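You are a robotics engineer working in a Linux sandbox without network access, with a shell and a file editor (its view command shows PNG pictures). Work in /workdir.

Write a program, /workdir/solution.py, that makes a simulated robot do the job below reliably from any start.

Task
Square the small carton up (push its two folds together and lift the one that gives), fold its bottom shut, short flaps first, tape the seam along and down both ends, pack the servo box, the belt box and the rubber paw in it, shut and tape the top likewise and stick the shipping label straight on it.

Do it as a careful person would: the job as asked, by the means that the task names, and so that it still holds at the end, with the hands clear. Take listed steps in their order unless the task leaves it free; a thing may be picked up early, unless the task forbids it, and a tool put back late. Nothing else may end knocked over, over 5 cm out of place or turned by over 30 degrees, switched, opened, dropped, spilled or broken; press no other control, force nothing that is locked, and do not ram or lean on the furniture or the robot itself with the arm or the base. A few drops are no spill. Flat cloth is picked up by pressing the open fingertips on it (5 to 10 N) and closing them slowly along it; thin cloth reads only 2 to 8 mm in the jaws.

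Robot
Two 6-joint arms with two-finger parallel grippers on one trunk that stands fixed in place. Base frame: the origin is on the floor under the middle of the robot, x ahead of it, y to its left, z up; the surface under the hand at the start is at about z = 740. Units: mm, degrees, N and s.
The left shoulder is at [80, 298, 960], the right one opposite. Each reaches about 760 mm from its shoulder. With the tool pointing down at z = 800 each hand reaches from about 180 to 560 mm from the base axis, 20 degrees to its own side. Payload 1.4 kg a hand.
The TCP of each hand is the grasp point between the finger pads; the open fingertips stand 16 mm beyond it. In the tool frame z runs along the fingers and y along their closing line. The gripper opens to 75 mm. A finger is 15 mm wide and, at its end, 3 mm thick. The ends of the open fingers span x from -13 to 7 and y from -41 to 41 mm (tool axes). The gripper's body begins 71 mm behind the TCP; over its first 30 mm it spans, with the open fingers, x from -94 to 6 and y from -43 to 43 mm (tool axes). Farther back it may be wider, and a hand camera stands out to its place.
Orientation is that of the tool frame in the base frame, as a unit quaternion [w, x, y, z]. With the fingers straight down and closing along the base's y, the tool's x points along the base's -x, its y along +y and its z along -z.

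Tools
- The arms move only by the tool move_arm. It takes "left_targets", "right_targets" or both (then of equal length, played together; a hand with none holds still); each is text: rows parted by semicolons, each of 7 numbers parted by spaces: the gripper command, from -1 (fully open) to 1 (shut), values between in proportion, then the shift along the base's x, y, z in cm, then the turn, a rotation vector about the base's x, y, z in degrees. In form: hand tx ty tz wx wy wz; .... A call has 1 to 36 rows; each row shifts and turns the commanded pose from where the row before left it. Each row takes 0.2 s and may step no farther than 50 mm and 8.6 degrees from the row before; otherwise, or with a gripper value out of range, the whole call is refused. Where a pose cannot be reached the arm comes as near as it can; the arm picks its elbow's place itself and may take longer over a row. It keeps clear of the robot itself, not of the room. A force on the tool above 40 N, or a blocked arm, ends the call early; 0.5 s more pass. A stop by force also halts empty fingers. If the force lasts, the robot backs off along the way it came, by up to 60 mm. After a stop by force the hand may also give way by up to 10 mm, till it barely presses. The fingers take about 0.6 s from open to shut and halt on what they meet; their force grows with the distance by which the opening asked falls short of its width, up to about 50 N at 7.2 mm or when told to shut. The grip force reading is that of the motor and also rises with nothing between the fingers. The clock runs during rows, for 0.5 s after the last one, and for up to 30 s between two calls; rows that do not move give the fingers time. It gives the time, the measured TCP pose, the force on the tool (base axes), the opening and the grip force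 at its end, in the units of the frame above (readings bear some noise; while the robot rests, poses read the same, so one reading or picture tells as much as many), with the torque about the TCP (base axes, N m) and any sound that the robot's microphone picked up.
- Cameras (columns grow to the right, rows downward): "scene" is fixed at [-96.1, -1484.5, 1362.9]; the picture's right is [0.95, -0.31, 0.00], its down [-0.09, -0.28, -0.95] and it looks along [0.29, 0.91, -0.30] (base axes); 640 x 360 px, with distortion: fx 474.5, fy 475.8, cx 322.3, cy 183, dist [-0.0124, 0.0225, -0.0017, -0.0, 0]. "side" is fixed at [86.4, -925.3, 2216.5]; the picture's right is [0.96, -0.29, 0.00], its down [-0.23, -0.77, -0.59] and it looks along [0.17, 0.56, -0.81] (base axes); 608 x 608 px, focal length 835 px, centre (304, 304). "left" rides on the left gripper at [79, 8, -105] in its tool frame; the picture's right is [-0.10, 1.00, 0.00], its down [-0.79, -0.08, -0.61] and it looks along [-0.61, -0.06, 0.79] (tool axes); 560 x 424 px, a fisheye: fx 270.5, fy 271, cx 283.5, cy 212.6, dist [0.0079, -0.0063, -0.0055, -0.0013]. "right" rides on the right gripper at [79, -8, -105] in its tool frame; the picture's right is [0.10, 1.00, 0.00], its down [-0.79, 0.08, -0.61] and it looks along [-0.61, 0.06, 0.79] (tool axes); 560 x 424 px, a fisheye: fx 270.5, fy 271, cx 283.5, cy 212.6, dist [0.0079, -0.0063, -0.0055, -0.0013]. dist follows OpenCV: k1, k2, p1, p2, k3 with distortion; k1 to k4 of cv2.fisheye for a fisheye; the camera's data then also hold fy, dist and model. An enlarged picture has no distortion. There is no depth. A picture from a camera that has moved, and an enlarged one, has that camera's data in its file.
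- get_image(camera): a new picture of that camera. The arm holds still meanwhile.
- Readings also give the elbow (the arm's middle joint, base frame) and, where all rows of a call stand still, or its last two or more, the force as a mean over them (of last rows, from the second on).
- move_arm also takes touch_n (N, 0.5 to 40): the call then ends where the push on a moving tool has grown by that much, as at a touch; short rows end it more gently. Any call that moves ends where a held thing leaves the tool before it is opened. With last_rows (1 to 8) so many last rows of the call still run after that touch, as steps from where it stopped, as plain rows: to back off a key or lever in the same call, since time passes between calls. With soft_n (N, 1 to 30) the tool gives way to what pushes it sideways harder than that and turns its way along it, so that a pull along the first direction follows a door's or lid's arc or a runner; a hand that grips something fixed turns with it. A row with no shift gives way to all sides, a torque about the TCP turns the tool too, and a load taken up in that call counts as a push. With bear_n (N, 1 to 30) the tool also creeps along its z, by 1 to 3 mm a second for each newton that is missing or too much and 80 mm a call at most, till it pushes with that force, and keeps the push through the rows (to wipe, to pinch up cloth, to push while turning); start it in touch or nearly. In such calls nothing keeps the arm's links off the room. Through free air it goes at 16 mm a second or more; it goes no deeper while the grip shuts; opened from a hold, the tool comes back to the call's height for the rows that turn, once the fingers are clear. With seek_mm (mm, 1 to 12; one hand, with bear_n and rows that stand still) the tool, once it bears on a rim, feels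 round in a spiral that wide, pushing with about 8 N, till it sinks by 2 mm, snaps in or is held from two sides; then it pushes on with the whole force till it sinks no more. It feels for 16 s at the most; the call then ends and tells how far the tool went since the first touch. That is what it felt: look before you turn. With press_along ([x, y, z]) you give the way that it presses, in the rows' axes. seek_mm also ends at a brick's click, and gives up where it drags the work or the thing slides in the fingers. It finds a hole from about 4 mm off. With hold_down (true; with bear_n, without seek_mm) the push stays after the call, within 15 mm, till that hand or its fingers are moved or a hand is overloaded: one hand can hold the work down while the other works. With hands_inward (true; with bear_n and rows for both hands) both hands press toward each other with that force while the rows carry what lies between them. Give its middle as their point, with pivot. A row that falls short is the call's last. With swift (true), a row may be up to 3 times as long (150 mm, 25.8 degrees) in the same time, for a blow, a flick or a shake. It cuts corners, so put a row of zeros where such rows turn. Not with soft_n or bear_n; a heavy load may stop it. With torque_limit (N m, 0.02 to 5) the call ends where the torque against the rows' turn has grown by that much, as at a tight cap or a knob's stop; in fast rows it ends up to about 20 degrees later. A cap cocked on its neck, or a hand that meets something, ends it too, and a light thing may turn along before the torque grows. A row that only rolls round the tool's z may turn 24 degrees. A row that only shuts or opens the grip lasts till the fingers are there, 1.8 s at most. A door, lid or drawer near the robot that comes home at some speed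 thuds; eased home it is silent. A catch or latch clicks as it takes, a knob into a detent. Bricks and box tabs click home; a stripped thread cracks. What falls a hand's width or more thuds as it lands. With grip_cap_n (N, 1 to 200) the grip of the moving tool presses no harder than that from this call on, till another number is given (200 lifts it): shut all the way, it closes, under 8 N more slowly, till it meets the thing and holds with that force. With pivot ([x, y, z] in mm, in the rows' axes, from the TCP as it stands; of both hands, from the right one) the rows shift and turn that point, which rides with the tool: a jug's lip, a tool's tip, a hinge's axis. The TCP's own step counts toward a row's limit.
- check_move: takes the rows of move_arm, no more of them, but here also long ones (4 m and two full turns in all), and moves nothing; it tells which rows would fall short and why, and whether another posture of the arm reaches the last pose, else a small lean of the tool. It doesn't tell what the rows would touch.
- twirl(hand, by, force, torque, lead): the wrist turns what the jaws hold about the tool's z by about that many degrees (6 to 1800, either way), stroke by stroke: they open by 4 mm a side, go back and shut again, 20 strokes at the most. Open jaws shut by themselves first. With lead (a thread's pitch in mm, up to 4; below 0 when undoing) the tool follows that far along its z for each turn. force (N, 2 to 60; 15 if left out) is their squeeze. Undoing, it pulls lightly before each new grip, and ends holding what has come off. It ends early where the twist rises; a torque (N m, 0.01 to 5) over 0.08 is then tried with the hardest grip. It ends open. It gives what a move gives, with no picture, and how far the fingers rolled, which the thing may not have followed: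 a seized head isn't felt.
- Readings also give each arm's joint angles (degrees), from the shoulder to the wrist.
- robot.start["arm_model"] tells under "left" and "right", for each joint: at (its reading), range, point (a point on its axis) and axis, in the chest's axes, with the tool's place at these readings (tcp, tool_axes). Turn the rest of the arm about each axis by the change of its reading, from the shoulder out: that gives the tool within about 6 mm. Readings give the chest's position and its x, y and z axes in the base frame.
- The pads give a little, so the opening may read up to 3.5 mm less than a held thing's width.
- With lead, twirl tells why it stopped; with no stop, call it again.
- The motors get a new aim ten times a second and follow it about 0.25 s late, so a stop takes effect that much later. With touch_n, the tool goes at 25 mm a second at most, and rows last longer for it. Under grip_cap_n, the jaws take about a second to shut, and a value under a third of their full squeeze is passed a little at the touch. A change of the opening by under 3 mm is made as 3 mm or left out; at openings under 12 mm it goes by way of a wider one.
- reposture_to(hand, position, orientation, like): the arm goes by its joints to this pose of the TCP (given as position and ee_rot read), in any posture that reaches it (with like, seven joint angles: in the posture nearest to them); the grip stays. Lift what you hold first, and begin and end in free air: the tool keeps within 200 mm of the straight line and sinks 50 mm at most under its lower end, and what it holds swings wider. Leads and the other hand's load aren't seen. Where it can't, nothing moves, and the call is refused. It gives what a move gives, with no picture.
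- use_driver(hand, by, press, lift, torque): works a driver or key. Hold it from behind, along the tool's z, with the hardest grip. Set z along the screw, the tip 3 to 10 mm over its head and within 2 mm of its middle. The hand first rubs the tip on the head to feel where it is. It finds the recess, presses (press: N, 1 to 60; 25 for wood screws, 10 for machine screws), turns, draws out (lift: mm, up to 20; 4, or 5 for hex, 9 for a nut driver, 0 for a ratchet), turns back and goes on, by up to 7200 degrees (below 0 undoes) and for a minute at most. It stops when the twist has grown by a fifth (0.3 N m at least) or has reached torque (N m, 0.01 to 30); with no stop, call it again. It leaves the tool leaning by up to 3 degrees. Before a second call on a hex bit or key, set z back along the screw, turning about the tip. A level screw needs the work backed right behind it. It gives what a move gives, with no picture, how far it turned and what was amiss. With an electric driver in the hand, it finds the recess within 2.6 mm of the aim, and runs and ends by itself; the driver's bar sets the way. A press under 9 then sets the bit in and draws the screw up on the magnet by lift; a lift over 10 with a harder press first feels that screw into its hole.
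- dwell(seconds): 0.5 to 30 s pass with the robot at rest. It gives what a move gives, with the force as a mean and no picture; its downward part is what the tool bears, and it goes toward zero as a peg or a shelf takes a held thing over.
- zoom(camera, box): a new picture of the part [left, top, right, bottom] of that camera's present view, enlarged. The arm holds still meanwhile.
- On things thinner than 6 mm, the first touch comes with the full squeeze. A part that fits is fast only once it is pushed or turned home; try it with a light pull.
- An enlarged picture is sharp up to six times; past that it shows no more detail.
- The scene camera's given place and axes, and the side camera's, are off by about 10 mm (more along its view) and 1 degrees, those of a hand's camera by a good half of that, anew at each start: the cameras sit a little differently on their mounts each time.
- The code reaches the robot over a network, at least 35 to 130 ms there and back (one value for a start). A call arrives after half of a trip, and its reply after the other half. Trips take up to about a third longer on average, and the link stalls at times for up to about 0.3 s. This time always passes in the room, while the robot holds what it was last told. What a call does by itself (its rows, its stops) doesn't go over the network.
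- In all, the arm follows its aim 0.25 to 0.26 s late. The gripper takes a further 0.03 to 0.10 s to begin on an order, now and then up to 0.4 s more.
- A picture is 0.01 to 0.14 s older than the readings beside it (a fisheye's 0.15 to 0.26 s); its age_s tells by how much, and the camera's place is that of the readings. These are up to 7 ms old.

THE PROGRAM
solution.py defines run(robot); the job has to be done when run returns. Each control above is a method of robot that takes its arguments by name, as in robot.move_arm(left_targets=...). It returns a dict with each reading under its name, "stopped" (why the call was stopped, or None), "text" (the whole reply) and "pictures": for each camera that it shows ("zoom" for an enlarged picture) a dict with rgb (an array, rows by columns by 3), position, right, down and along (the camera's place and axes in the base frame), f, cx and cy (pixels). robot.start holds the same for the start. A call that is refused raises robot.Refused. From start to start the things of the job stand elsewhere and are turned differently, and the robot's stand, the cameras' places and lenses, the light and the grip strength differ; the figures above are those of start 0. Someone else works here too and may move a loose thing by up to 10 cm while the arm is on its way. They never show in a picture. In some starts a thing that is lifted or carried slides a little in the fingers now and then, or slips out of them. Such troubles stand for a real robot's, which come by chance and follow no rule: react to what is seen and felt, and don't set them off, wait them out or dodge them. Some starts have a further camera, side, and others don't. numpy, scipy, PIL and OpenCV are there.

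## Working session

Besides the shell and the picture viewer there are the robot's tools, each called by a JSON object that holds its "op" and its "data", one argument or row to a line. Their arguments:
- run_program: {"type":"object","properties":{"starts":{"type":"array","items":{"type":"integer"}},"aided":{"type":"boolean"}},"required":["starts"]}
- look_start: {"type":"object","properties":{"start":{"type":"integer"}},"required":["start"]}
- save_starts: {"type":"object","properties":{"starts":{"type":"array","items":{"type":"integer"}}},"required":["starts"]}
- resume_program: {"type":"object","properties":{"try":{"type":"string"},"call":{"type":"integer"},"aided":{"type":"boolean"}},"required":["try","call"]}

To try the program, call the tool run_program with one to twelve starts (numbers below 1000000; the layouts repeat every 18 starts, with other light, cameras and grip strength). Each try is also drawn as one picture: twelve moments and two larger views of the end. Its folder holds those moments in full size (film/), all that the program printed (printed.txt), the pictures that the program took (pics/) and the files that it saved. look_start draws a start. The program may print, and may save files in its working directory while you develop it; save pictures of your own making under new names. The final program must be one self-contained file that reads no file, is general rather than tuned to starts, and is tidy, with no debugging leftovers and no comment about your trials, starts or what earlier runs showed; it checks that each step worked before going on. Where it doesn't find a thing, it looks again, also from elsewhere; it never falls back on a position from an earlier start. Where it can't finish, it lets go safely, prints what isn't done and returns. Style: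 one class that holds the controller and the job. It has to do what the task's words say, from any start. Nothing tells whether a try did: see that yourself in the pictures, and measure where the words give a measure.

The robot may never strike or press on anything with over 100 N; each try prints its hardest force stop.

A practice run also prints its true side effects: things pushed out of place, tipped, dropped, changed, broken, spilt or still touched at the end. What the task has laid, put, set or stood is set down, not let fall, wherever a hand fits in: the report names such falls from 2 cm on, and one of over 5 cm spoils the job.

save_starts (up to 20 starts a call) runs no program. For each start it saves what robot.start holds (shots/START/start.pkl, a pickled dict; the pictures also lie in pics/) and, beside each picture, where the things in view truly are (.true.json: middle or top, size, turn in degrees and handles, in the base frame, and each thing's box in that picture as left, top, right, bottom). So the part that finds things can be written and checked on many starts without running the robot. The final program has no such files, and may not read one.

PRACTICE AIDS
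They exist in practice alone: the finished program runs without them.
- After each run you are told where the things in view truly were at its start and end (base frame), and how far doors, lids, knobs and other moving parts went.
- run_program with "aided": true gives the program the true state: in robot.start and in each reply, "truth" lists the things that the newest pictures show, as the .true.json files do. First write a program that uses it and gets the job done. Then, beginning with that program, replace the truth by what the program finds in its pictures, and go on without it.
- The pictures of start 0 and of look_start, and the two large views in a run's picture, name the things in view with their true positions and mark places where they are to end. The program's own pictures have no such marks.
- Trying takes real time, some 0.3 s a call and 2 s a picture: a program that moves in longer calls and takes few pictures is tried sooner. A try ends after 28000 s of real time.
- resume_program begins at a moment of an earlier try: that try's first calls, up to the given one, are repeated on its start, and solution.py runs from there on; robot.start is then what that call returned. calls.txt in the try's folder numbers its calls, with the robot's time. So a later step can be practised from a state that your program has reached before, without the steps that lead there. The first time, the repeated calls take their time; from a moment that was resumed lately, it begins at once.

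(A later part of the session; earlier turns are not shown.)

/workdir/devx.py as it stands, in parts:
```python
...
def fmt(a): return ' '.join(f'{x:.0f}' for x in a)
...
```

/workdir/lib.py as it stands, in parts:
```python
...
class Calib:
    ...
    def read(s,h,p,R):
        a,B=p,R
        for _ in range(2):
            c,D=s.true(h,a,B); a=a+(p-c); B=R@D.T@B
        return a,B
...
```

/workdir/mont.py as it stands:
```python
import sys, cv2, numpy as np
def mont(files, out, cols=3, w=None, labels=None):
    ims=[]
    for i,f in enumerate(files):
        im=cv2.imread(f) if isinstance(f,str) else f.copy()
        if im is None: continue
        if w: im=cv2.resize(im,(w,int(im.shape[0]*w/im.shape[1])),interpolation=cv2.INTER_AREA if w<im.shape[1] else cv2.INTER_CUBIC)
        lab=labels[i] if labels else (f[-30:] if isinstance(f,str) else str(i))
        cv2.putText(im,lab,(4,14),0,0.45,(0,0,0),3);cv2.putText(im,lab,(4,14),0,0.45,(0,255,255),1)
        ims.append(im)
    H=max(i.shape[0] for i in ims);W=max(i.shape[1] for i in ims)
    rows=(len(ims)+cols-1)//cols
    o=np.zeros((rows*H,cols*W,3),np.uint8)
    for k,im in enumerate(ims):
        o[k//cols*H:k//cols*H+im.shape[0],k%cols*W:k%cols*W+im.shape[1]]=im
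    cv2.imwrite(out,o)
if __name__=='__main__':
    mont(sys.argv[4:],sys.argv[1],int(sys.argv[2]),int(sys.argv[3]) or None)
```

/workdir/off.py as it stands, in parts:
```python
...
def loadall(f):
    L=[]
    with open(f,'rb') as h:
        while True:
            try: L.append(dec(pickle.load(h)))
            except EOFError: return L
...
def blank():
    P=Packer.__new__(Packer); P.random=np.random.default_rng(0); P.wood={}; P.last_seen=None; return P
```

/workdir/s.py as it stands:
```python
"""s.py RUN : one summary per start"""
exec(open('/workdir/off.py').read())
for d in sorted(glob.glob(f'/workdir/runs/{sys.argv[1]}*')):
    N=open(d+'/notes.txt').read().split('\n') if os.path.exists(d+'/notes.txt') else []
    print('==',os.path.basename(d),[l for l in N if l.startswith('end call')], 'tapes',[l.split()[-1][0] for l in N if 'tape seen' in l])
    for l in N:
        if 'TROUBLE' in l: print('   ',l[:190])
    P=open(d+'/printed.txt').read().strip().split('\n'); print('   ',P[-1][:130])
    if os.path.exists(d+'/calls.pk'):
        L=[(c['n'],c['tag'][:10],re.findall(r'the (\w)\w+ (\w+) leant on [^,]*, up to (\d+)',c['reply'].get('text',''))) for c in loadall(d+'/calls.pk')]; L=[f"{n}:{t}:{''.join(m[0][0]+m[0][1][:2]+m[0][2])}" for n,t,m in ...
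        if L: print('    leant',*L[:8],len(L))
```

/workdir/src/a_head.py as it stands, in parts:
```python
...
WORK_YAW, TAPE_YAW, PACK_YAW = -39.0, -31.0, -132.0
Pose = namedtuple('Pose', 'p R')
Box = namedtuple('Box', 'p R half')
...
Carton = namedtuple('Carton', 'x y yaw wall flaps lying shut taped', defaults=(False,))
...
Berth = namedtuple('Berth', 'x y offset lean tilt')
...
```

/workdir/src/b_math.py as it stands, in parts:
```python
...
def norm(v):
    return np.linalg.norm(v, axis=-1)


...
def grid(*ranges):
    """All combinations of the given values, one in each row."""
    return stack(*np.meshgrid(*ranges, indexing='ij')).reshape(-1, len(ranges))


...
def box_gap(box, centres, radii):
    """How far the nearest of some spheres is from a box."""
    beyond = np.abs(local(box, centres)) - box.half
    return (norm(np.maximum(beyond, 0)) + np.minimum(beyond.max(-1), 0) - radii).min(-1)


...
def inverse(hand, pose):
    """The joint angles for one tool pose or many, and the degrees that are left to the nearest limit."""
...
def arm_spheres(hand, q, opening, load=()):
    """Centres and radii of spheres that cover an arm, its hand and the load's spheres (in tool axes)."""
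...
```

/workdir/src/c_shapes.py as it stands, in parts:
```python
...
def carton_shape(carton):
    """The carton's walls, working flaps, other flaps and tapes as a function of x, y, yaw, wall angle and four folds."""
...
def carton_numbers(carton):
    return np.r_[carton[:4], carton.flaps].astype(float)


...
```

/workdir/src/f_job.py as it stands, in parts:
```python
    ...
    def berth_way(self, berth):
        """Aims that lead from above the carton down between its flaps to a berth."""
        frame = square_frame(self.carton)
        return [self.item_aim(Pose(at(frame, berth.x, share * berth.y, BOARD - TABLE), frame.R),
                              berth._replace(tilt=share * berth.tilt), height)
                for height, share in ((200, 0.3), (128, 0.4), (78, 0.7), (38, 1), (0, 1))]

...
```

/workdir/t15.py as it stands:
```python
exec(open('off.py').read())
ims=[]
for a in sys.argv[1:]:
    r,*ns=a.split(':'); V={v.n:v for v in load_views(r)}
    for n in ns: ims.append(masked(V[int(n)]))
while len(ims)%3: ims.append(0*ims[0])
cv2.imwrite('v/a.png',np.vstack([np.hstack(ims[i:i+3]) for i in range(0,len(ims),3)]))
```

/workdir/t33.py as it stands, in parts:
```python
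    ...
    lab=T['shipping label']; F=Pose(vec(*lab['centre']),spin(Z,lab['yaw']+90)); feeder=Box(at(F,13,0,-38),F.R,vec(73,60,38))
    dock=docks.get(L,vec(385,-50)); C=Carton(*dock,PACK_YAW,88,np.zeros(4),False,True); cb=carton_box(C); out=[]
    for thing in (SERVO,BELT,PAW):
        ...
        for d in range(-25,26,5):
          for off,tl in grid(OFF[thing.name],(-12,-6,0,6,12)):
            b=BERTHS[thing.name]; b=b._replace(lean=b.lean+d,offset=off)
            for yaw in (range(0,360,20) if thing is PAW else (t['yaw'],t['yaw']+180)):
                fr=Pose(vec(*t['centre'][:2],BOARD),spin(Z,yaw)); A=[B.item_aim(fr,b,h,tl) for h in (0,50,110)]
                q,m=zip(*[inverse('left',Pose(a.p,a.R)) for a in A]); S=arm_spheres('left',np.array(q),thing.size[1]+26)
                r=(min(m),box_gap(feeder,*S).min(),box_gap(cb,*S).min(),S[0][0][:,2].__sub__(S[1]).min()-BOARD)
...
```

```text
truly, parts that move: small carton front bottom flap turns from 90 (shut) to 0 (open) degrees: 0 at the start, -20.3 to 90.5 on the way, 90 at the end; small carton left bottom flap turns from 90 (shut) to 0 (open) degrees: 0 at the start, 0 to 168.6 on the way, 89.7 at the end; small carton back bottom flap turns from 90 (shut) to 0 (open) degrees: 0 at the start, -14.6 to 90.6 on the way, 90 at the end; small carton left wall turns from 90 (shut) to 0 (open) degrees: 2 at the start, 2 to 135 on the way, 87.4 at the end; small carton back wall turns from 90 (shut) to 0 (open) degrees: 178 at the start, 45 to 178 on the way, 92.6 at the end; small carton left top flap turns from 90 (shut) to 0 (open) degrees: 0 at the start, 0 to 169.2 on the way, 99.2 at the end; small carton front top flap turns from 90 (shut) to 0 (open) degrees: 0 at the start, -17.8 to 90.6 on the way,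 90.4 at the end; small carton back top flap turns from 90 (shut) to 0 (open) degrees: 0 at the start, -19.1 to 90.6 on the way, 90.2 at the end
The carton is packed, taped and labelled.

start 42: the program ran to its end; ended at 1174 s after 548 calls; force stops 0; side effects: none; picture: runs/080_start42/film.png
truly, at the start (base frame, mm): servo box middle [397.0, 209.0, 764.0], turned 69.0 degrees; small carton inside top [439.0, -53.0, 818.0], turned -98.0 degrees; belt box middle [343.0, 290.0, 761.0], turned 64.0 degrees; rubber paw middle [437.0, 305.0, 764.0], turned -114.0 degrees; shipping label middle [577.0, 179.0, 815.0], turned -95.0 degrees; order board middle [383.0, 272.0, 744.0], turned 66.0 degrees; small carton front bottom flap middle [396.0, -47.0, 742.0], turned to 0.0 degrees (shut 90.0, open 0.0); small carton left bottom flap middle [404.0, -13.0, 748.0], turned to 0.0 degrees (shut 90.0, open 0.0); small carton back bottom flap middle [375.0, -195.0, 751.0], turned to 0.0 degrees (shut 90.0, open 0.0); small carton right bottom flap middle [374.0, -231.0, 744.0], turned to -0.0 degrees (shut 90.0, open 0.0); small carton left wall middle [486.0, -24.0, 748.0], turned to 2.0 degrees (shut 90.0, open 0.0); small carton back wall middle [461.0, -207.0, 751.0], turned to 178.0 degrees (shut 90.0, open 0.0); label feeder middle [603.0, 176.0, 777.0], turned -95.0 degrees; small carton right wall middle [456.0, -242.0, 744.0], turned to 2.0 degrees (shut 90.0, open 0.0); small carton left top flap middle [567.0, -35.0, 748.0], turned to 0.0 degrees (shut 90.0, open 0.0); small carton front top flap middle [567.0, -70.0, 742.0], turned to 0.0 degrees (shut 90.0, open 0.0)
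truly, at the end (base frame, mm): small carton middle [441.0, -101.0, 790.0], turned -132.0 degrees; servo box middle [366.0, -26.0, 762.0], turned 53.0 degrees; small carton inside top [384.0, -49.0, 748.0], turned -132.0 degrees; belt box middle [407.0, -76.0, 763.0], turned 47.0 degrees; rubber paw middle [419.0, 33.0, 764.0], turned -31.0 degrees; shipping label middle [577.0, 179.0, 815.0], turned -95.0 degrees; order board middle [383.0, 272.0, 744.0], turned 66.0 degrees; small carton right top flap middle [307.0, -135.0, 872.0], turned to -0.1 degrees (shut 90.0, open 0.0); red tape gun middle [346.0, -581.0, 769.0], turned 29.0 degrees; small carton right wall middle [307.0, -134.0, 790.0], turned to 87.4 degrees (shut 90.0, open 0.0); small carton back top flap middle [324.0, -3.0, 876.0], turned to 0.9 degrees (shut 90.0, open 0.0); small carton front top flap middle [442.0, -102.0, 876.0], turned to -1.3 degrees (shut 90.0, open 0.0); small carton left top flap middle [458.0, 31.0, 872.0], turned to -1.0 degrees (shut 90.0, open 0.0); small carton back wall middle [323.0, -2.0, 790.0], turned to 92.6 degrees (shut 90.0, open 0.0); small carton left wall middle [458.0, 31.0, 790.0], turned to 87.4 degrees (shut 90.0, open 0.0); small carton right bottom flap middle [331.0, -105.0, 748.0], turned to 93.1 degrees (shut 90.0, open 0.0)
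truly, parts that move: small carton front bottom flap turns from 90 (shut) to 0 (open) degrees: 0 at the start, -19.4 to 90.6 on the way, 90.3 at the end; small carton left bottom flap turns from 90 (shut) to 0 (open) degrees: 0 at the start, 0 to 169.7 on the way, 90 at the end; small carton back bottom flap turns from 90 (shut) to 0 (open) degrees: 0 at the start, -12.3 to 90.6 on the way, 90.2 at the end; small carton right bottom flap turns from 90 (shut) to 0 (open) degrees: -0 at the start, -2.9 to 170.1 on the way, 93.1 at the end; small carton left wall turns from 90 (shut) to 0 (open) degrees: 2 at the start, 2 to 135 on the way, 87.4 at the end; small carton back wall turns from 90 (shut) to 0 (open) degrees: 178 at the start, 45 to 178 on the way, 92.6 at the end; small carton right wall turns from 90 (shut) to 0 (open) degrees: 2 at the start, 2 to 135 on the way, 87.4 at the end; small carton left top flap turns from 90 (shut) to 0 (open) degrees: 0 at the start, -2.3 to 10 on the way, -1 at the end
Trouble: the rubber paw is not to be seen.
Trouble: the rubber paw is not to be seen.
Not done: pack the servo box, the belt box and the rubber paw; turn the carton to shut its top; fold the short flaps of the top; fold the long flaps of the top; tape the top; stick the label on; put the tape gun back.
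```

```bash
cd /workdir && python3 s.py 080 | cut -c1-220; for s in 47 42 38 39 36; do echo "--- $s"; awk '/^== 12/{f=1} /^== 13/{f=0} f' runs/080_start$s/notes.txt | grep -v "^  \(File\|  \)\|Traceback\|carton 0" | cut -c1-150; done
```

```text
== 080_start36 ['end call 812 t 1652.9 cpu 122'] tapes ['T', 'T']
    434   TROUBLE a move ended early: the left hand has lost what it held ['put_in', 'take_item', 'run_rows']
    The carton is packed, taped and labelled.
    leant 456:pack the s:lfo4 457:pack the s:lfo5 458:pack the s:lfo5 3
== 080_start37 ['end call 864 t 1816.6 cpu 133'] tapes ['T', 'T']
    The carton is packed, taped and labelled.
    leant 461:pack the s:lfo10 462:pack the s:lfo8 463:pack the s:lfo7 513:pack the s:lfo5 514:pack the s:lfo6 515:pack the s:lfo5 6
== 080_start38 ['end call 861 t 1766.7 cpu 120'] tapes ['T', 'T']
    525   TROUBLE the rubber paw is not in the jaws ['attempt', 'put_in', 'take_item']
    The carton is packed, taped and labelled.
    leant 479:pack the s:lfo6 480:pack the s:lfo6 481:pack the s:lfo6 550:pack the s:lfo7 551:pack the s:lfo6 552:pack the s:lfo5 6
== 080_start39 ['end call 812 t 1682.2 cpu 146'] tapes ['T', 'T']
    441   TROUBLE a move ended early: the left hand has lost what it held ['put_in', 'take_item', 'run_rows']
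    The carton is packed, taped and labelled.
== 080_start40 ['end call 855 t 1771.1 cpu 107'] tapes ['T', 'T']
    The carton is packed, taped and labelled.
    leant 485:pack the s:lfo6 486:pack the s:lfo6 487:pack the s:lfo6 547:pack the s:lfo4 548:pack the s:lfo4 5
== 080_start41 ['end call 782 t 1651.4 cpu 136'] tapes ['T', 'T']
    The carton is packed, taped and labelled.
    leant 483:pack the s:lfo4 484:pack the s:lfo4 485:pack the s:lfo4 3
== 080_start42 ['end call 548 t 1173.8 cpu 91'] tapes ['T']
    507   TROUBLE the rubber paw is not to be seen ['pack', 'look', 'see_thing']
    546   TROUBLE the rubber paw is not to be seen ['pack', 'look', 'see_thing']
    Not done: pack the servo box, the belt box and the rubber paw; turn the carton to shut its top; fold the short flaps of the top; f
== 080_start46 ['end call 841 t 1733.4 cpu 115'] tapes ['T', 'T']
    The carton is packed, taped and labelled.
    leant 479:pack the s:lfo7 480:pack the s:lfo7 481:pack the s:lfo7 3
== 080_start47 ['end call 550 t 1168.3 cpu 101'] tapes ['T']
    337   TROUBLE a move ended early: the right hand has lost what it held ['once', 'bring_gun_back', 'run_rows']
    509   TROUBLE the rubber paw is not to be seen ['pack', 'look', 'see_thing']
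    548   TROUBLE the rubber paw is not to be seen ['pack', 'look', 'see_thing']
    Not done: pack the servo box, the belt box and the rubber paw; turn the carton to shut its top; fold the short flaps of the top; f
    leant 440:pack the s:lfo7 441:pack the s:lfo7 442:pack the s:lfo7 3
== 080_start49 ['end call 801 t 1707.3 cpu 171'] tapes ['T', 'T']
    The carton is packed, taped and labelled.
    leant 438:pack the s:lfo6 439:pack the s:lfo7 440:pack the s:lfo7 3
== 080_start50 ['end call 788 t 1674.1 cpu 110'] tapes ['T', 'T']
    The carton is packed, taped and labelled.
== 080_start52 ['end call 871 t 1791.0 cpu 110'] tapes ['T', 'T']
    The carton is packed, taped and labelled.
    leant 519:pack the s:lfo8 520:pack the s:lfo8 521:pack the s:lfo7 3
--- 47
== 12 pack the servo box, the belt box and the rubber paw call 414 t 889.4 cpu 73
416   spot label True 552 174 815 5.5 (114, 76, 0) ([560.0, 187.0, 815.0], -85.0, 0)
419   spot servo box True 406 129 748 -84.0 (62, 44, 32) ([414.0, 139.0, 764.0], 98.0, 0)
423   spot servo box True 406 127 748 -84.0 (62, 44, 32) ([414.0, 139.0, 764.0], 98.0, 0)
444   spot servo box True 377 -72 748 48.0 (62, 32, 44) ([393.0, -63.0, 760.0], 48.0, 1)
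451   spot belt box True 319 172 748 87.0 (90, 40, 26) ([328.0, 182.0, 761.0], 88.0, 0)
454   spot belt box True 320 173 748 87.0 (90, 40, 26) ([328.0, 182.0, 761.0], 88.0, 0)
469   spot belt box True 417 -107 748 48.0 (90, 40, 26) ([430.0, -96.0, 761.0], 49.0, 0)
476   spot rubber paw True 396 233 748 -87.0 (44, 44, 33) ([404.0, 243.0, 764.0], -75.0, 0)
480   spot rubber paw True 397 233 748 -30.0 (44, 44, 33) ([404.0, 243.0, 764.0], -75.0, 0)
497   spot rubber paw False False ([430.0, 28.0, 764.0], -51.0, 166)
499   spot rubber paw False False ([430.0, 28.0, 764.0], -51.0, 166)
501   spot rubber paw False False ([430.0, 28.0, 764.0], -51.0, 166)
503   spot rubber paw False False ([430.0, 28.0, 764.0], -51.0, 166)
505   spot rubber paw False False ([430.0, 28.0, 764.0], -51.0, 166)
507   spot rubber paw False False ([430.0, 28.0, 764.0], -51.0, 166)
509   spot rubber paw False False ([430.0, 28.0, 764.0], -51.0, 166)
RuntimeError: the rubber paw is not to be seen

509   TROUBLE the rubber paw is not to be seen ['pack', 'look', 'see_thing']
513   gun True 439 -442 59 0 ([460.0, -429.0, 769.0], 60.0, 0)
== 12 pack the servo box, the belt box and the rubber paw call 517 t 1092.9 cpu 91
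519   spot label True 551 173 815 4.5 (114, 76, 0) ([560.0, 187.0, 815.0], -85.0, 0)
522   spot servo box True 381 -76 748 45.0 (62, 44, 32) ([395.0, -65.0, 760.0], 46.0, 1)
529   spot belt box True 414 -108 748 48.0 (90, 40, 26) ([430.0, -96.0, 760.0], 49.0, 0)
536   spot rubber paw False False ([430.0, 28.0, 764.0], -51.0, 166)
538   spot rubber paw False False ([430.0, 28.0, 764.0], -51.0, 166)
540   spot rubber paw False False ([430.0, 28.0, 764.0], -51.0, 166)
542   spot rubber paw False False ([430.0, 28.0, 764.0], -51.0, 166)
544   spot rubber paw False False ([430.0, 28.0, 764.0], -51.0, 166)
546   spot rubber paw False False ([430.0, 28.0, 764.0], -51.0, 166)
548   spot rubber paw False False ([430.0, 28.0, 764.0], -51.0, 166)
RuntimeError: the rubber paw is not to be seen

548   TROUBLE the rubber paw is not to be seen ['pack', 'look', 'see_thing']
end call 550 t 1168.3 cpu 101
--- 42
== 12 pack the servo box, the belt box and the rubber paw call 412 t 886.0 cpu 64
414   spot label True 568 191 815 -3.5 (114, 76, 0) ([577.0, 179.0, 815.0], -95.0, 0)
417   spot servo box True 388 214 748 72.0 (62, 44, 32) ([397.0, 209.0, 764.0], 69.0, 0)
421   spot servo box True 387 213 748 69.0 (62, 44, 32) ([397.0, 209.0, 764.0], 69.0, 0)
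437   spot servo box True 364 -23 748 54.0 (62, 44, 32) ([367.0, -28.0, 763.0], 53.0, 5)
444   spot belt box True 329 294 748 66.0 (90, 40, 26) ([343.0, 290.0, 761.0], 64.0, 0)
448   spot belt box True 330 292 748 66.0 (90, 40, 26) ([343.0, 290.0, 761.0], 64.0, 0)
462   spot belt box True 408 -71 748 48.0 (90, 40, 26) ([407.0, -76.0, 763.0], 47.0, 3)
469   spot rubber paw False False ([437.0, 305.0, 764.0], -114.0, 0)
471   spot rubber paw False False ([437.0, 305.0, 764.0], -114.0, 0)
473   spot rubber paw False False ([437.0, 305.0, 764.0], -114.0, 0)
475   spot rubber paw True 423 312 748 -42.0 (44, 44, 33) ([437.0, 305.0, 764.0], -114.0, 0)
479   spot rubber paw True 423 313 748 -15.0 (44, 44, 33) ([437.0, 305.0, 764.0], -114.0, 0)
495   spot rubber paw False False ([419.0, 33.0, 764.0], -31.0, 166)
497   spot rubber paw False False ([419.0, 33.0, 764.0], -31.0, 166)
499   spot rubber paw False False ([419.0, 33.0, 764.0], -31.0, 166)
501   spot rubber paw False False ([419.0, 33.0, 764.0], -31.0, 166)
503   spot rubber paw False False ([419.0, 33.0, 764.0], -31.0, 166)
505   spot rubber paw False False ([419.0, 33.0, 764.0], -31.0, 166)
507   spot rubber paw False False ([419.0, 33.0, 764.0], -31.0, 166)
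RuntimeError: the rubber paw is not to be seen

507   TROUBLE the rubber paw is not to be seen ['pack', 'look', 'see_thing']
511   gun True 357 -577 30 0 ([346.0, -581.0, 769.0], 29.0, 0)
== 12 pack the servo box, the belt box and the rubber paw call 515 t 1100.6 cpu 82
517   spot label True 568 190 815 -3.5 (114, 76, 0) ([577.0, 179.0, 815.0], -95.0, 0)
520   spot servo box True 362 -23 748 54.0 (62, 44, 32) ([366.0, -26.0, 762.0], 53.0, 4)
527   spot belt box True 405 -71 748 48.0 (90, 40, 26) ([407.0, -76.0, 763.0], 47.0, 3)
534   spot rubber paw False False ([419.0, 33.0, 764.0], -31.0, 166)
536   spot rubber paw False False ([419.0, 33.0, 764.0], -31.0, 166)
538   spot rubber paw False False ([419.0, 33.0, 764.0], -31.0, 166)
540   spot rubber paw False False ([419.0, 33.0, 764.0], -31.0, 166)
542   spot rubber paw False False ([419.0, 33.0, 764.0], -31.0, 166)
544   spot rubber paw False False ([419.0, 33.0, 764.0], -31.0, 166)
546   spot rubber paw False False ([419.0, 33.0, 764.0], -31.0, 166)
RuntimeError: the rubber paw is not to be seen

546   TROUBLE the rubber paw is not to be seen ['pack', 'look', 'see_thing']
end call 548 t 1173.8 cpu 91
--- 38
== 12 pack the servo box, the belt box and the rubber paw call 458 t 968.5 cpu 75
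460   spot label True 543 218 815 2.5 (114, 76, 0) ([552.0, 205.0, 815.0], -90.0, 0)
463   spot servo box True 431 181 748 -30.0 (62, 44, 32) ([440.0, 171.0, 764.0], 150.0, 0)
467   spot servo box True 432 180 748 -27.0 (62, 44, 32) ([440.0, 171.0, 764.0], 150.0, 0)
483   spot servo box True 345 -90 748 51.0 (62, 44, 32) ([342.0, -98.0, 768.0], -134.0, 17)
490   spot belt box True 344 137 748 -33.0 (90, 40, 26) ([352.0, 130.0, 761.0], 145.0, 0)
493   spot belt box True 344 138 748 -33.0 (90, 40, 26) ([352.0, 130.0, 761.0], 145.0, 0)
509   spot belt box True 396 -116 748 48.0 (90, 40, 26) ([393.0, -124.0, 764.0], -136.0, 9)
516   spot rubber paw True 341 232 748 -78.0 (44, 44, 33) ([352.0, 226.0, 764.0], -33.0, 0)
521   spot rubber paw True 343 232 748 -78.0 (44, 44, 33) ([352.0, 226.0, 764.0], -33.0, 0)
525   TROUBLE the rubber paw is not in the jaws ['attempt', 'put_in', 'take_item']
530   spot rubber paw True 358 167 748 -78.0 (44, 44, 33) ([366.0, 158.0, 764.0], -33.0, 0)
534   spot rubber paw True 359 166 748 39.0 (44, 44, 33) ([366.0, 158.0, 764.0], -33.0, 0)
554   spot rubber paw True 383 -37 748 -36.0 (44, 44, 33) ([383.0, -45.0, 768.0], 0.0, 3)
--- 39
== 12 pack the servo box, the belt box and the rubber paw call 424 t 896.8 cpu 87
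426   spot label True 589 251 815 -0.5 (114, 76, 0) ([602.0, 255.0, 815.0], -90.0, 0)
429   spot servo box True 492 236 748 -6.0 (62, 44, 32) ([503.0, 239.0, 764.0], 174.0, 0)
433   spot servo box True 492 235 748 -6.0 (62, 44, 32) ([503.0, 239.0, 764.0], 174.0, 0)
441   TROUBLE a move ended early: the left hand has lost what it held ['put_in', 'take_item', 'run_rows']
446   spot servo box True 486 243 748 -3.0 (62, 44, 32) ([497.0, 246.0, 764.0], 177.0, 0)
450   spot servo box True 487 243 748 -3.0 (62, 44, 32) ([497.0, 246.0, 764.0], 177.0, 0)
464   spot servo box True 342 -43 748 54.0 (62, 44, 32) ([352.0, -44.0, 769.0], -129.0, 20)
471   spot belt box True 426 163 748 -12.0 (90, 40, 26) ([438.0, 167.0, 761.0], 169.0, 0)
475   spot belt box True 426 163 748 -12.0 (90, 40, 26) ([438.0, 167.0, 761.0], 169.0, 0)
492   spot belt box True 404 -64 748 51.0 (90, 40, 26) ([414.0, -63.0, 763.0], -130.0, 1)
499   spot rubber paw True 388 251 748 -81.0 (44, 44, 33) ([400.0, 254.0, 764.0], -9.0, 0)
503   spot rubber paw True 390 252 748 81.0 (44, 44, 33) ([400.0, 254.0, 764.0], -9.0, 0)
517   spot rubber paw True 376 8 748 -30.0 (44, 44, 33) ([387.0, 7.0, 764.0], 96.0, 12)
--- 36
== 12 pack the servo box, the belt box and the rubber paw call 419 t 866.7 cpu 73
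421   spot label True 533 213 815 -8.0 (114, 76, 0) ([541.0, 209.0, 815.0], -98.0, 0)
424   spot servo box True 382 240 748 -66.0 (62, 44, 32) ([389.0, 236.0, 764.0], 114.0, 0)
427   spot servo box True 383 240 748 -66.0 (62, 44, 32) ([389.0, 236.0, 764.0], 114.0, 0)
434   TROUBLE a move ended early: the left hand has lost what it held ['put_in', 'take_item', 'run_rows']
438   spot servo box True 349 283 748 -66.0 (62, 44, 32) ([356.0, 279.0, 764.0], 115.0, 0)
444   spot servo box True 347 283 748 -66.0 (62, 44, 32) ([356.0, 279.0, 764.0], 115.0, 0)
460   spot servo box True 359 -56 748 48.0 (62, 32, 44) ([369.0, -60.0, 763.0], -134.0, 6)
467   spot belt box True 284 260 748 -69.0 (90, 40, 26) ([294.0, 256.0, 761.0], 110.0, 0)
470   spot belt box True 285 261 748 -69.0 (90, 40, 26) ([294.0, 256.0, 761.0], 110.0, 0)
485   spot belt box True 410 -77 748 48.0 (90, 40, 26) ([417.0, -80.0, 762.0], -134.0, 1)
492   spot rubber paw True 332 347 748 -33.0 (44, 44, 33) ([341.0, 343.0, 764.0], -66.0, 0)
495   spot rubber paw True 334 350 748 -33.0 (44, 44, 33) ([341.0, 343.0, 764.0], -66.0, 0)
512   spot rubber paw True 390 -7 748 -30.0 (44, 44, 33) ([400.0, -10.0, 764.0], 46.0, 0)
```

```bash
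cd /workdir && python3 - <<'EOF'
exec(open('/workdir/off.py').read())
for s in (37,52,47):
    for c in loadall(f'runs/080_start{s}/calls.pk'):
        t=c['reply'].get('text','')
        if 'leant' in t: print(s,c['n'],re.findall(r'[^.\n]*leant[^\n]*',t)[0][:260],c['reply']['left_joint angles'],c['reply']['left_elbow']); break
EOF
cat t16.py; grep -A14 "^42[89] " runs/080_start36/moves.txt | head -12 | cut -c1-170;  grep  "^4[34][0-9] " runs/080_start39/moves.txt | head -8 | cut -c1-170; echo; grep  "^4[89][0-9] " runs/080_start47/moves.txt | cut -c1-170
```

```text
37 461 the left forearm leant on something, up to 10 N [42.0, 61.9, 0.0, 56.9, 63.3, 72.5, 91.9] [248.0, 130.9, 1084.0]
52 519 the left forearm leant on something, up to 8 N [40.9, 60.0, 0.0, 59.6, 59.3, 76.7, 90.9] [248.1, 137.0, 1092.1]
47 440 the left forearm leant on something, up to 7 N [40.4, 67.1, 0.0, 45.9, 71.8, 77.0, 88.9] [260.0, 129.0, 1063.1]
exec(open('off.py').read())
d=rundir(sys.argv[1])
for c in loadall(d+'/calls.pk'):
    if int(sys.argv[2])<=c['n']<=int(sys.argv[3]) and c['name'] in('move_arm','dwell'):
        r=c['reply']; print(c['n'],*[f"{h[0]} {r[h+'_position']} F {r[h+'_wrist_force']} w {r[h+'_width']} ff {r[h+'_finger_force']}" for h in HANDS if h+'_targets' in c['args']],r.get('heard') or '',r['stopped'] or '')
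428 take_item | l at 382 240 815 miss 1 -0 -1 lag 3 -1 -2 -1 1 -0 F -1 -0 2 w 70.4 
429 take_item | l at 391 227 792 miss -7 12 -20 lag -3 9 -18 -1 1 -0 F -3 1 12 w 70.4 
430 take_item | l at 390 232 790 miss -7 7 -18 lag -8 14 -25 -1 1 -0 F -2 -1 17 w 70.4 
431 take_item | l at 390 234 790 miss -7 5 -18 lag -14 19 -25 -1 1 -0 F 1 -5 23 w 70.4 
432 take_item | l at 390 236 791 miss -6 4 -19 lag -19 22 -25 -1 1 -0 F 4 -7 23 w 70.2 
434 FAILED a move ended early: the left hand has lost what it held
441 take_item | l at 345 281 864 miss 3 2 -2 lag 3 1 -1 1 0 -0 F -1 0 2 w 69.5 
442 take_item | l at 345 283 860 miss 4 0 2 lag 6 1 0 1 -0 -1 F -3 1 0 w 69.5 
443 take_item | l at 349 282 862 miss 0 1 0 lag 6 2 0 1 -0 -1 F -2 0 1 w 69.5 
445 take_item | l at 351 282 817 miss -4 1 -3 lag 3 3 -3 1 0 -1 F -1 1 1 w 69.5 
446 take_item | l at 348 283 813 miss -1 -0 1 lag 3 2 -2 1 0 -0 F 1 -1 1 w 69.5 
447 take_item | l at 349 282 772 miss -1 0 -0 lag 1 2 -2 1 0 -0 F -0 1 2 w 69.5 
431 take_item | l at 494 236 869 miss -2 -0 -7 lag -1 -0 -5 1 0 -0 F 1 0 3 w 70.1 
432 take_item | l at 492 236 862 miss -0 -0 0 lag -2 -0 -5 1 0 -0 F 2 -1 0 w 70.1 
434 take_item | l at 491 236 811 miss 1 -1 3 lag -1 -1 -3 1 0 -0 F -5 2 0 w 70.1 
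435 take_item | l at 491 236 811 miss 0 -1 3 lag -0 -2 -1 1 0 0 F -0 1 0 w 70.1 
436 take_item | l at 490 235 811 miss 1 -0 3 lag 1 -2 1 1 -0 0 F -5 2 -0 w 70.1 
437 take_item | l at 493 235 815 miss -1 0 -1 lag -0 -2 1 1 -0 0 F 2 -0 -0 w 70.1 
438 take_item | l at 496 234 778 miss -4 1 -6 lag -3 -1 -4 1 -0 0 F -0 0 1 w 70.1 
439 take_item | l at 491 235 771 miss 1 0 1 lag -3 -1 -3 1 -0 0 F 1 -0 2 w 70.1 

481 take_item | l at 397 233 813 miss -0 0 1 lag -3 -2 -2 0 1 -0 F -1 0 1 w 70.1 
482 take_item | l at 396 232 772 miss 1 0 0 lag -2 -2 -2 0 1 -0 F -0 -1 1 w 70.1 
484 take_item | l at 391 234 872 miss 6 -1 10 lag -2 -2 -2 0 1 -0 F 1 -1 -1 w 41.5 
486 set_down | l at 408 -43 972 miss 1 -3 -0 lag 1 -3 -0 5 5 0 F -0 1 0 w 41.5 
487 set_down | l at 409 -44 965 miss 0 -1 7 lag 1 -4 6 8 8 0 F -1 2 -1 w 41.5 
488 set_down | l at 410 -46 977 miss -0 1 -5 lag 1 -3 2 8 8 0 F -1 2 0 w 41.5 
489 set_down | l at 409 -46 974 miss -0 0 -2 lag 0 -3 -0 8 8 0 F 1 -1 1 w 41.5 
490 set_down | l at 406 -45 902 miss 1 1 -2 lag 1 -2 -2 8 8 0 F 3 -2 1 w 41.5 
491 set_down | l at 401 -37 850 miss 0 -1 0 lag 2 -3 -1 8 8 0 F -2 1 -0 w 41.5 
492 set_down | l at 397 -34 809 miss -1 0 1 lag 1 -3 -1 8 8 0 F -1 2 -0 w 41.5 
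493 set_down | l at 399 -36 800 miss -3 2 -28 lag 1 -3 -1 8 8 0 F -3 2 8 w 41.5 
495 set_down | l at 410 -43 959 miss -1 -2 13 lag 1 -3 -1 8 8 0 F -3 4 -2 w 54.2 
```

```bash
cd /workdir && python3 t15.py 080_start47:469:497:501 080_start42:462:495:499 && echo ok
```

```text
ok
```

View /workdir/v/a.png

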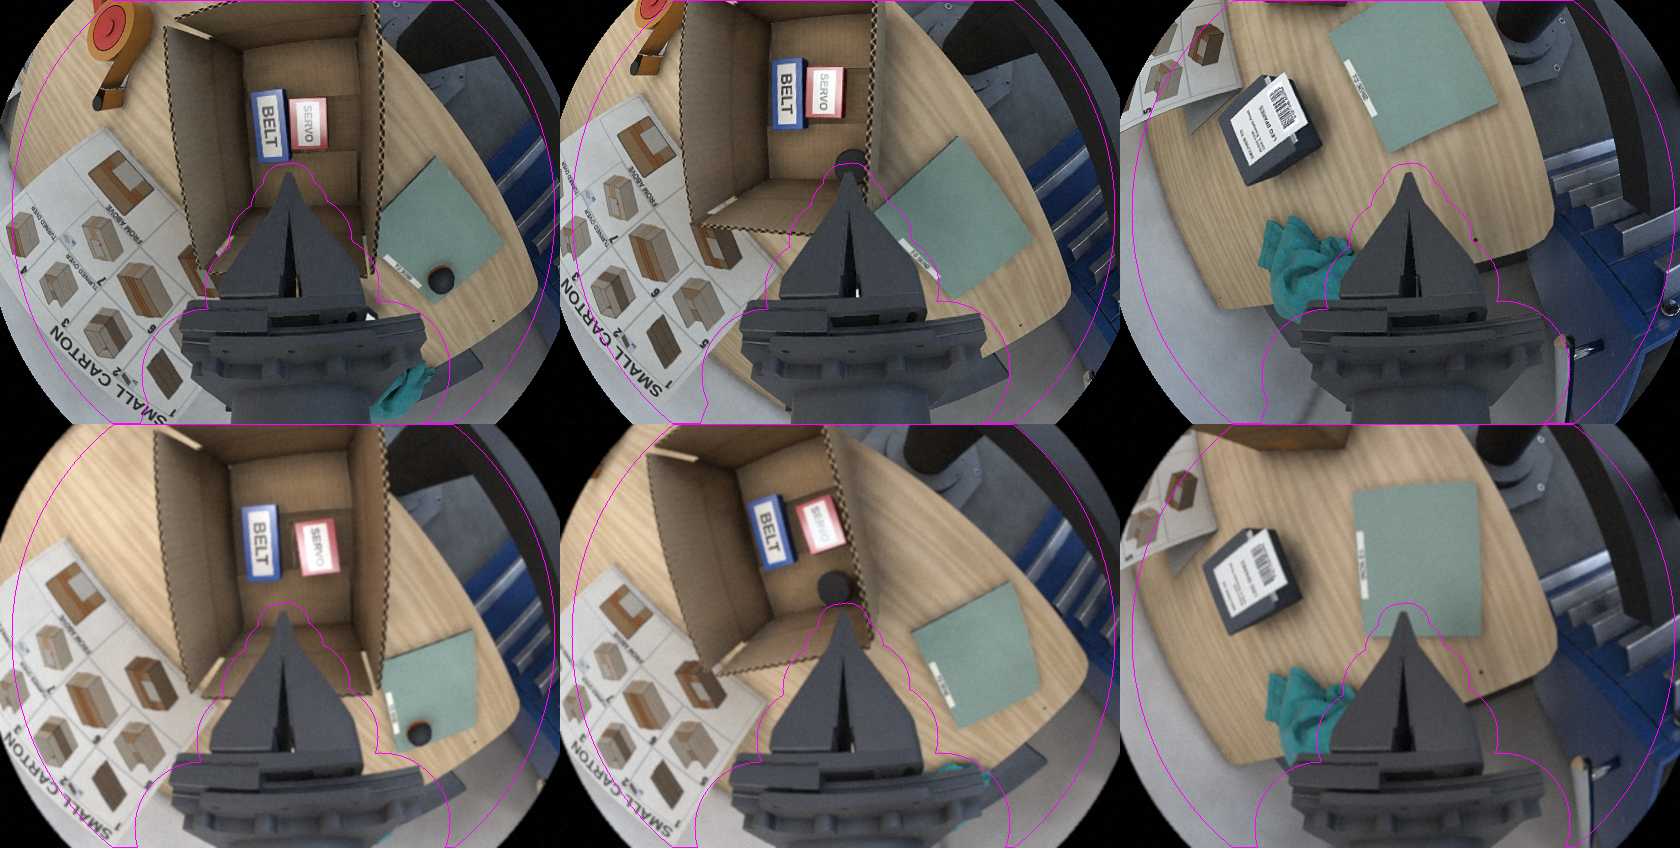

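```bash
cd /workdir && python3 t16.py 080_start39 438 442 | cut -c1-260; python3 t16.py 080_start36 432 435 | cut -c1-260; python3 t16.py 080_start47 335 338 | cut -c1-260; cat > t31.py <<'EOF'
exec(open('off.py').read())
B=blank()
def solids_gap(c,S):
    s=carton_shape(c)(carton_numbers(c)); g=[]
    for p,h in list(zip(s.centres,s.halves))[:8]:
        n=norm(h.T); g.append(box_gap(Box(p,h/n,n),*S).min())
    return min(g)
for x,y,tilt,w,up in ((0,-24,0,57,0),(8,-24,0,57,0),(16,-24,0,57,0),(22,-28,0,57,0),(22,33,15,53,0),(22,27,8,53,0),(12,27,8,53,0),(0,-24,0,54,29)):
  print('x',x,'lane',y,'tilt',tilt,'up',up)
  for lean in (-20,-12,-6,0,8):
    row=[]
    for dock in ((385,-50),(375,-85),(395,-50)):
        B.carton=Carton(*dock,PACK_YAW,88,np.zeros(4),False,True)
        A=B.berth_way(Berth(x,y,0,lean,tilt)); A=[a._replace(p=a.p+Z*up*(i>2)) for i,a in enumerate(A)]; q,m=zip(*[inverse('left',Pose(a.p,a.R)) for a in A]); g=solids_gap(B.carton,arm_spheres('left',np.array(q),w))
        row.append(f'gap {g:3.0f} m {fmt(m):18s}')
    print(f'{lean:3d}',' | '.join(row))
EOF
python3 t31.py
```

```text
438 l [503.8, 236.7, 780.2] F [-0.5, 0.0, 0.9] w 70.1 ff 0.0  
439 l [498.7, 237.3, 773.1] F [0.9, -0.1, 2.2] w 70.1 ff 0.2  
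440 l [498.8, 237.6, 773.0] F [-0.2, 0.5, 1.4] w 46.8 ff 19.7  
441 l [494.6, 238.1, 836.4] F [-2.1, 1.0, -1.2] w 33.3 ff 0.0  stopped in row 7 (left hand): the held thing left the tool; the commanded pose is now the measured one
442 l [494.7, 238.4, 836.1] F [-0.7, -0.1, 0.3] w 49.3 ff 0.1  
432 l [394.4, 236.4, 799.0] F [4.2, -7.2, 23.0] w 70.2 ff 0.1  
433 l [398.0, 240.5, 800.0] F [-0.8, -4.9, 21.8] w 40.3 ff 17.6  
434 l [363.3, 259.8, 858.8] F [0.4, 0.7, -1.3] w 0.0 ff 39.1  
435 l [358.4, 258.2, 856.7] F [2.6, 1.6, -1.6] w 16.0 ff 0.1  
335 r [440.3, -481.0, 843.9] F [-0.2, 0.4, -3.9] w 21.7 ff 52.2  
336 r [436.4, -477.2, 838.4] F [0.5, -0.3, -2.6] w 21.7 ff 51.6  
337 r [445.3, -478.9, 810.9] F [-0.1, 0.3, -0.9] w 0.0 ff 37.0  stopped in row 6 (right hand): the held thing left the tool; the commanded pose is now the measured one
338 l [360.2, 359.2, 958.3] F [0.9, 0.3, 0.4] w 16.1 ff 0.0  
x 0 lane -24 tilt 0 up 0
-20 gap -33 m -9 12 23 32 37     | gap -29 m -36 10 22 31 32    | gap -33 m -26 9 21 30 35    
-12 gap  -8 m -10 12 24 32 34    | gap  -8 m -50 9 22 29 29     | gap  -8 m -31 10 22 30 34   
 -6 gap  -8 m -11 12 24 31 31    | gap  -8 m -61 8 21 27 27     | gap  -8 m -35 10 22 31 32   
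  0 gap  -8 m -14 11 23 29 29    | gap  -8 m -74 6 19 25 25     | gap  -8 m -41 9 22 30 30    
  8 gap  -9 m -25 10 22 26 26    | gap  -9 m -92 3 17 22 22     | gap  -9 m -49 8 21 27 27    
x 8 lane -24 tilt 0 up 0
-20 gap -24 m -7 13 24 32 35     | gap -21 m -33 11 23 31 31    | gap -25 m -21 10 22 30 36   
-12 gap  -8 m -9 13 24 33 33     | gap  -8 m -49 10 22 28 28    | gap  -8 m -27 10 22 31 33   
 -6 gap  -8 m -11 12 24 30 30    | gap  -8 m -61 8 21 26 26     | gap  -8 m -33 10 22 31 31   
  0 gap  -9 m -14 11 23 28 28    | gap  -9 m -75 6 19 24 24     | gap  -9 m -40 9 22 29 29    
  8 gap -16 m -27 10 22 25 25    | gap -16 m -95 3 17 21 21     | gap -16 m -50 8 20 26 26    
x 16 lane -24 tilt 0 up 0
-20 gap -15 m -6 13 25 33 34     | gap -12 m -30 12 23 30 30    | gap -16 m -14 11 23 31 35   
-12 gap  -8 m -8 13 25 32 32     | gap  -8 m -48 10 22 27 27    | gap  -8 m -24 11 23 31 32   
 -6 gap  -9 m -10 12 24 29 29    | gap  -9 m -62 8 21 25 25     | gap  -9 m -32 10 22 30 30   
  0 gap -10 m -14 11 23 27 27    | gap -10 m -77 6 19 23 23     | gap -10 m -40 9 22 28 28    
  8 gap -17 m -29 9 22 24 24     | gap -17 m -99 2 16 20 20     | gap -17 m -52 8 20 25 25    
x 22 lane -28 tilt 0 up 0
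-20 gap -12 m -5 14 26 34 34     | gap -12 m -25 12 24 29 29    | gap -12 m -11 12 24 32 34   
-12 gap -13 m -7 14 25 31 31     | gap -13 m -43 11 23 27 27    | gap -13 m -16 12 24 32 32   
 -6 gap -13 m -9 13 25 29 29     | gap -13 m -58 9 22 25 25     | gap -13 m -26 11 23 29 29   
  0 gap -16 m -13 12 24 26 26    | gap -16 m -75 6 20 23 23     | gap -16 m -36 10 22 27 27   
  8 gap -13 m -27 10 22 23 23    | gap -13 m -98 2 17 20 20     | gap -13 m -49 8 21 24 24    
x 22 lane 33 tilt 15 up 0
-20 gap  -8 m -1 20 33 33 33     | gap  -4 m -28 18 29 29 29    | gap  -8 m -10 18 33 34 34   
-12 gap  -2 m -3 20 31 31 31     | gap  -2 m -43 17 27 27 27    | gap  -2 m -16 18 31 31 31   
 -6 gap  -3 m -4 19 29 29 29     | gap  -3 m -57 15 25 25 25    | gap  -3 m -25 17 29 29 29   
  0 gap -15 m -7 18 27 27 27     | gap -15 m -71 13 23 23 23    | gap -15 m -32 16 27 27 27   
  8 gap -12 m -22 16 24 24 24    | gap -12 m -94 8 20 20 20     | gap -12 m -45 14 25 25 25   
x 22 lane 27 tilt 8 up 0
-20 gap -16 m -7 15 28 33 33     | gap -16 m -51 12 22 27 29    | gap -16 m -34 12 25 30 32   
-12 gap  -9 m -11 15 28 31 31    | gap  -9 m -67 10 22 27 27    | gap  -9 m -42 12 26 31 31   
 -6 gap  -3 m -23 14 27 29 29    | gap  -3 m -81 8 21 25 25     | gap  -4 m -49 12 25 29 29   
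  0 gap -15 m -33 13 26 27 27    | gap -15 m -97 4 19 23 23     | gap -15 m -58 11 25 27 27   
  8 gap -12 m -48 11 24 24 24    | gap -12 m -120 -2 16 20 20   | gap -12 m -71 8 23 25 25    
x 12 lane 27 tilt 8 up 0
-20 gap -19 m -9 14 27 33 34     | gap -16 m -54 12 22 27 29    | gap -19 m -40 11 24 29 31   
-12 gap -10 m -15 14 27 32 32    | gap  -9 m -68 10 22 28 28    | gap -10 m -45 12 25 31 33   
 -6 gap  -4 m -24 14 27 30 30    | gap  -3 m -80 8 21 26 26     | gap  -4 m -51 11 25 31 31   
  0 gap  -5 m -32 13 26 28 28    | gap  -5 m -94 5 20 24 24     | gap  -5 m -58 11 25 29 29   
  8 gap -20 m -45 11 25 25 25    | gap -20 m -114 -0 17 21 21   | gap -20 m -68 9 23 26 26    
x 0 lane -24 tilt 0 up 29
-20 gap -11 m -9 12 23 27 33     | gap -11 m -36 10 22 26 32    | gap -11 m -26 9 21 25 31    
-12 gap  -7 m -10 12 24 27 34    | gap  -7 m -50 9 22 25 29     | gap  -7 m -31 10 22 25 32   
 -6 gap  -7 m -11 12 24 27 31    | gap  -7 m -61 8 21 24 27     | gap  -7 m -35 10 22 26 32   
  0 gap  -7 m -14 11 23 27 29    | gap  -7 m -74 6 19 23 25     | gap  -7 m -41 9 22 25 30    
  8 gap  -8 m -25 10 22 26 26    | gap  -8 m -92 3 17 21 22     | gap  -8 m -49 8 21 24 27    
```

```bash
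cd /workdir && cat > t31.py <<'EOF'
exec(open('off.py').read())
B=blank()
def solids_gap(c,S):
    s=carton_shape(c)(carton_numbers(c)); g=[]
    for p,h in list(zip(s.centres,s.halves))[:8]:
        n=norm(h.T); g.append(box_gap(Box(p,h/n,n),*S))
    return np.min(g,0)
for x,y,w,up,leans,tilts in ((2,-24,57,0,(-8,-3,2),(0,-6,-12)),(2,-18,57,0,(-3,),(0,-6,-12)),(2,-24,54,29,(-3,),(0,-6,-12)),(19,33,53,0,(-12,-9),(12,15,18))):
  print('x',x,'lane',y,'up',up)
  for lean,tilt in grid(leans,tilts):
    row=[]
    for dock in ((385,-50),(375,-100),(400,-80)):
        B.carton=Carton(*dock,PACK_YAW,88,np.zeros(4),False,True)
        A=B.berth_way(Berth(x,y,0,lean,tilt)); A=[a._replace(p=a.p+Z*up*(i>2)) for i,a in enumerate(A)]; q,m=zip(*[inverse('left',Pose(a.p,a.R)) for a in A]); g=solids_gap(B.carton,arm_spheres('left',np.array(q),w))
        row.append(f'gap {fmt(g[1:]):13s} m {fmt(m[:3]):11s}')
    print(f'{lean:3.0f} {tilt:3.0f}',' | '.join(row))
EOF
python3 t31.py; sed -e 's/grid(OFF\[thing.name\],(-12,-6,0,6,12))/grid(OFF[thing.name],(0,))/' -e 's/size\[1\]+26/size[1]+20/' -e 's/b=BERTHS\[thing.name\]; b=b._replace(lean=b.lean+d,offset=off)/b=BERTHS[thing.name]._replace(lean={"s":-3,"b":-10,"r":-3}[thing.name[0]]); b=b._replace(lean=max(b.lean+d,-20),offset=off)/' -e 's/dock=docks.get(L,vec(385,-50));/dock=docks.get(L,vec(385,-50)); dock=dock-(0,15*(dock[1]<-50));/' t33.py > t34.py; python3 t34.py | cut -c1-150
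```

```text
x 2 lane -24 up 0
 -8   0 gap 15 -1 -8 -8   m -11 12 24   | gap 15 -1 -8 -8   m -93 5 19    | gap 15 -1 -8 -8   m -113 0 17  
 -8  -6 gap 16 3 -3 -3    m -31 7 16    | gap 16 3 -3 -3    m -119 -6 9   | gap 14 3 -3 -3    m -139 -27 6 
 -8 -12 gap 18 6 3 -17    m -56 2 7     | gap 12 6 3 -17    m -145 -41 -9 | gap 7 3 0 -17     m -165 -62 -33
 -3   0 gap 15 -1 -8 -8   m -12 12 24   | gap 15 -1 -8 -8   m -105 3 17   | gap 15 -1 -8 -8   m -120 -2 16 
 -3  -6 gap 16 3 -3 -3    m -37 7 16    | gap 16 3 -3 -3    m -132 -13 7  | gap 13 3 -3 -3    m -147 -32 5 
 -3 -12 gap 18 7 3 -16    m -63 1 7     | gap 10 6 3 -16    m -158 -52 -22 | gap 6 2 -1 -16    m -174 -68 -38
  2   0 gap 15 -1 -8 -8   m -16 11 23   | gap 15 -1 -8 -8   m -118 0 16   | gap 15 -1 -8 -8   m -128 -4 15 
  2  -6 gap 17 3 -3 -3    m -43 6 15    | gap 15 3 -3 -3    m -145 -27 5  | gap 12 3 -3 -3    m -155 -38 4 
  2 -12 gap 18 7 3 -15    m -70 0 6     | gap 7 3 1 -14     m -172 -64 -33 | gap 4 0 -2 -14    m -183 -75 -44
x 2 lane -18 up 0
 -3   0 gap 17 3 -2 -2    m -15 11 23   | gap 17 3 -2 -2    m -112 1 16   | gap 17 3 -2 -2    m -127 -5 15 
 -3  -6 gap 19 7 3 -4     m -43 6 15    | gap 17 7 3 -3     m -138 -25 5  | gap 13 7 3 -4     m -154 -41 0 
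 -3 -12 gap 20 11 9 -21   m -69 0 5     | gap 10 6 3 -21    m -165 -61 -38 | gap 6 2 -1 -17    m -181 -77 -54
x 2 lane -24 up 29
 -3   0 gap 16 0 -7 -7    m -12 12 24   | gap 16 0 -7 -7    m -105 3 17   | gap 16 0 -7 -7    m -120 -2 16 
 -3  -6 gap 18 4 -1 -1    m -37 7 16    | gap 18 4 -1 -1    m -132 -13 7  | gap 15 4 -1 -1    m -147 -32 5 
 -3 -12 gap 19 8 4 4      m -63 1 7     | gap 11 7 -1 4     m -158 -52 -22 | gap 7 3 -5 2      m -174 -68 -38
x 19 lane 33 up 0
-12  12 gap 16 2 -5 -5    m -6 17 31    | gap 16 2 -5 -5    m -93 5 20    | gap 16 2 -5 -5    m -112 -2 16 
-12  15 gap 17 4 -2 -2    m -3 20 31    | gap 17 4 -2 -2    m -80 9 25    | gap 17 4 -2 -2    m -99 4 22   
-12  18 gap 17 6 0 0      m 0 22 31     | gap 17 6 0 0      m -66 13 26   | gap 17 6 0 0      m -86 9 27   
 -9  12 gap 16 2 -5 -5    m -7 17 30    | gap 16 2 -5 -5    m -100 3 20   | gap 16 2 -5 -5    m -117 -3 16 
 -9  15 gap 17 4 -2 -2    m -3 19 30    | gap 17 4 -2 -2    m -87 8 25    | gap 17 4 -2 -2    m -103 3 22  
 -9  18 gap 18 6 1 1      m -1 22 30    | gap 18 6 1 1      m -73 12 25   | gap 18 6 1 1      m -90 8 27   Traceback (most recent call last):
  File "/workdir/t34.py", line 27, in <module>
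    fr=Pose(vec(*t['centre'][:2],BOARD),spin(Z,yaw)); A=[B.item_aim(fr,b,h,tl) for h in (0,50,110)]
                                                         ~~~~~~~~~~^^^^^^^^^^^
TypeError: Packer.item_aim() takes 4 positional arguments but 5 were given
```

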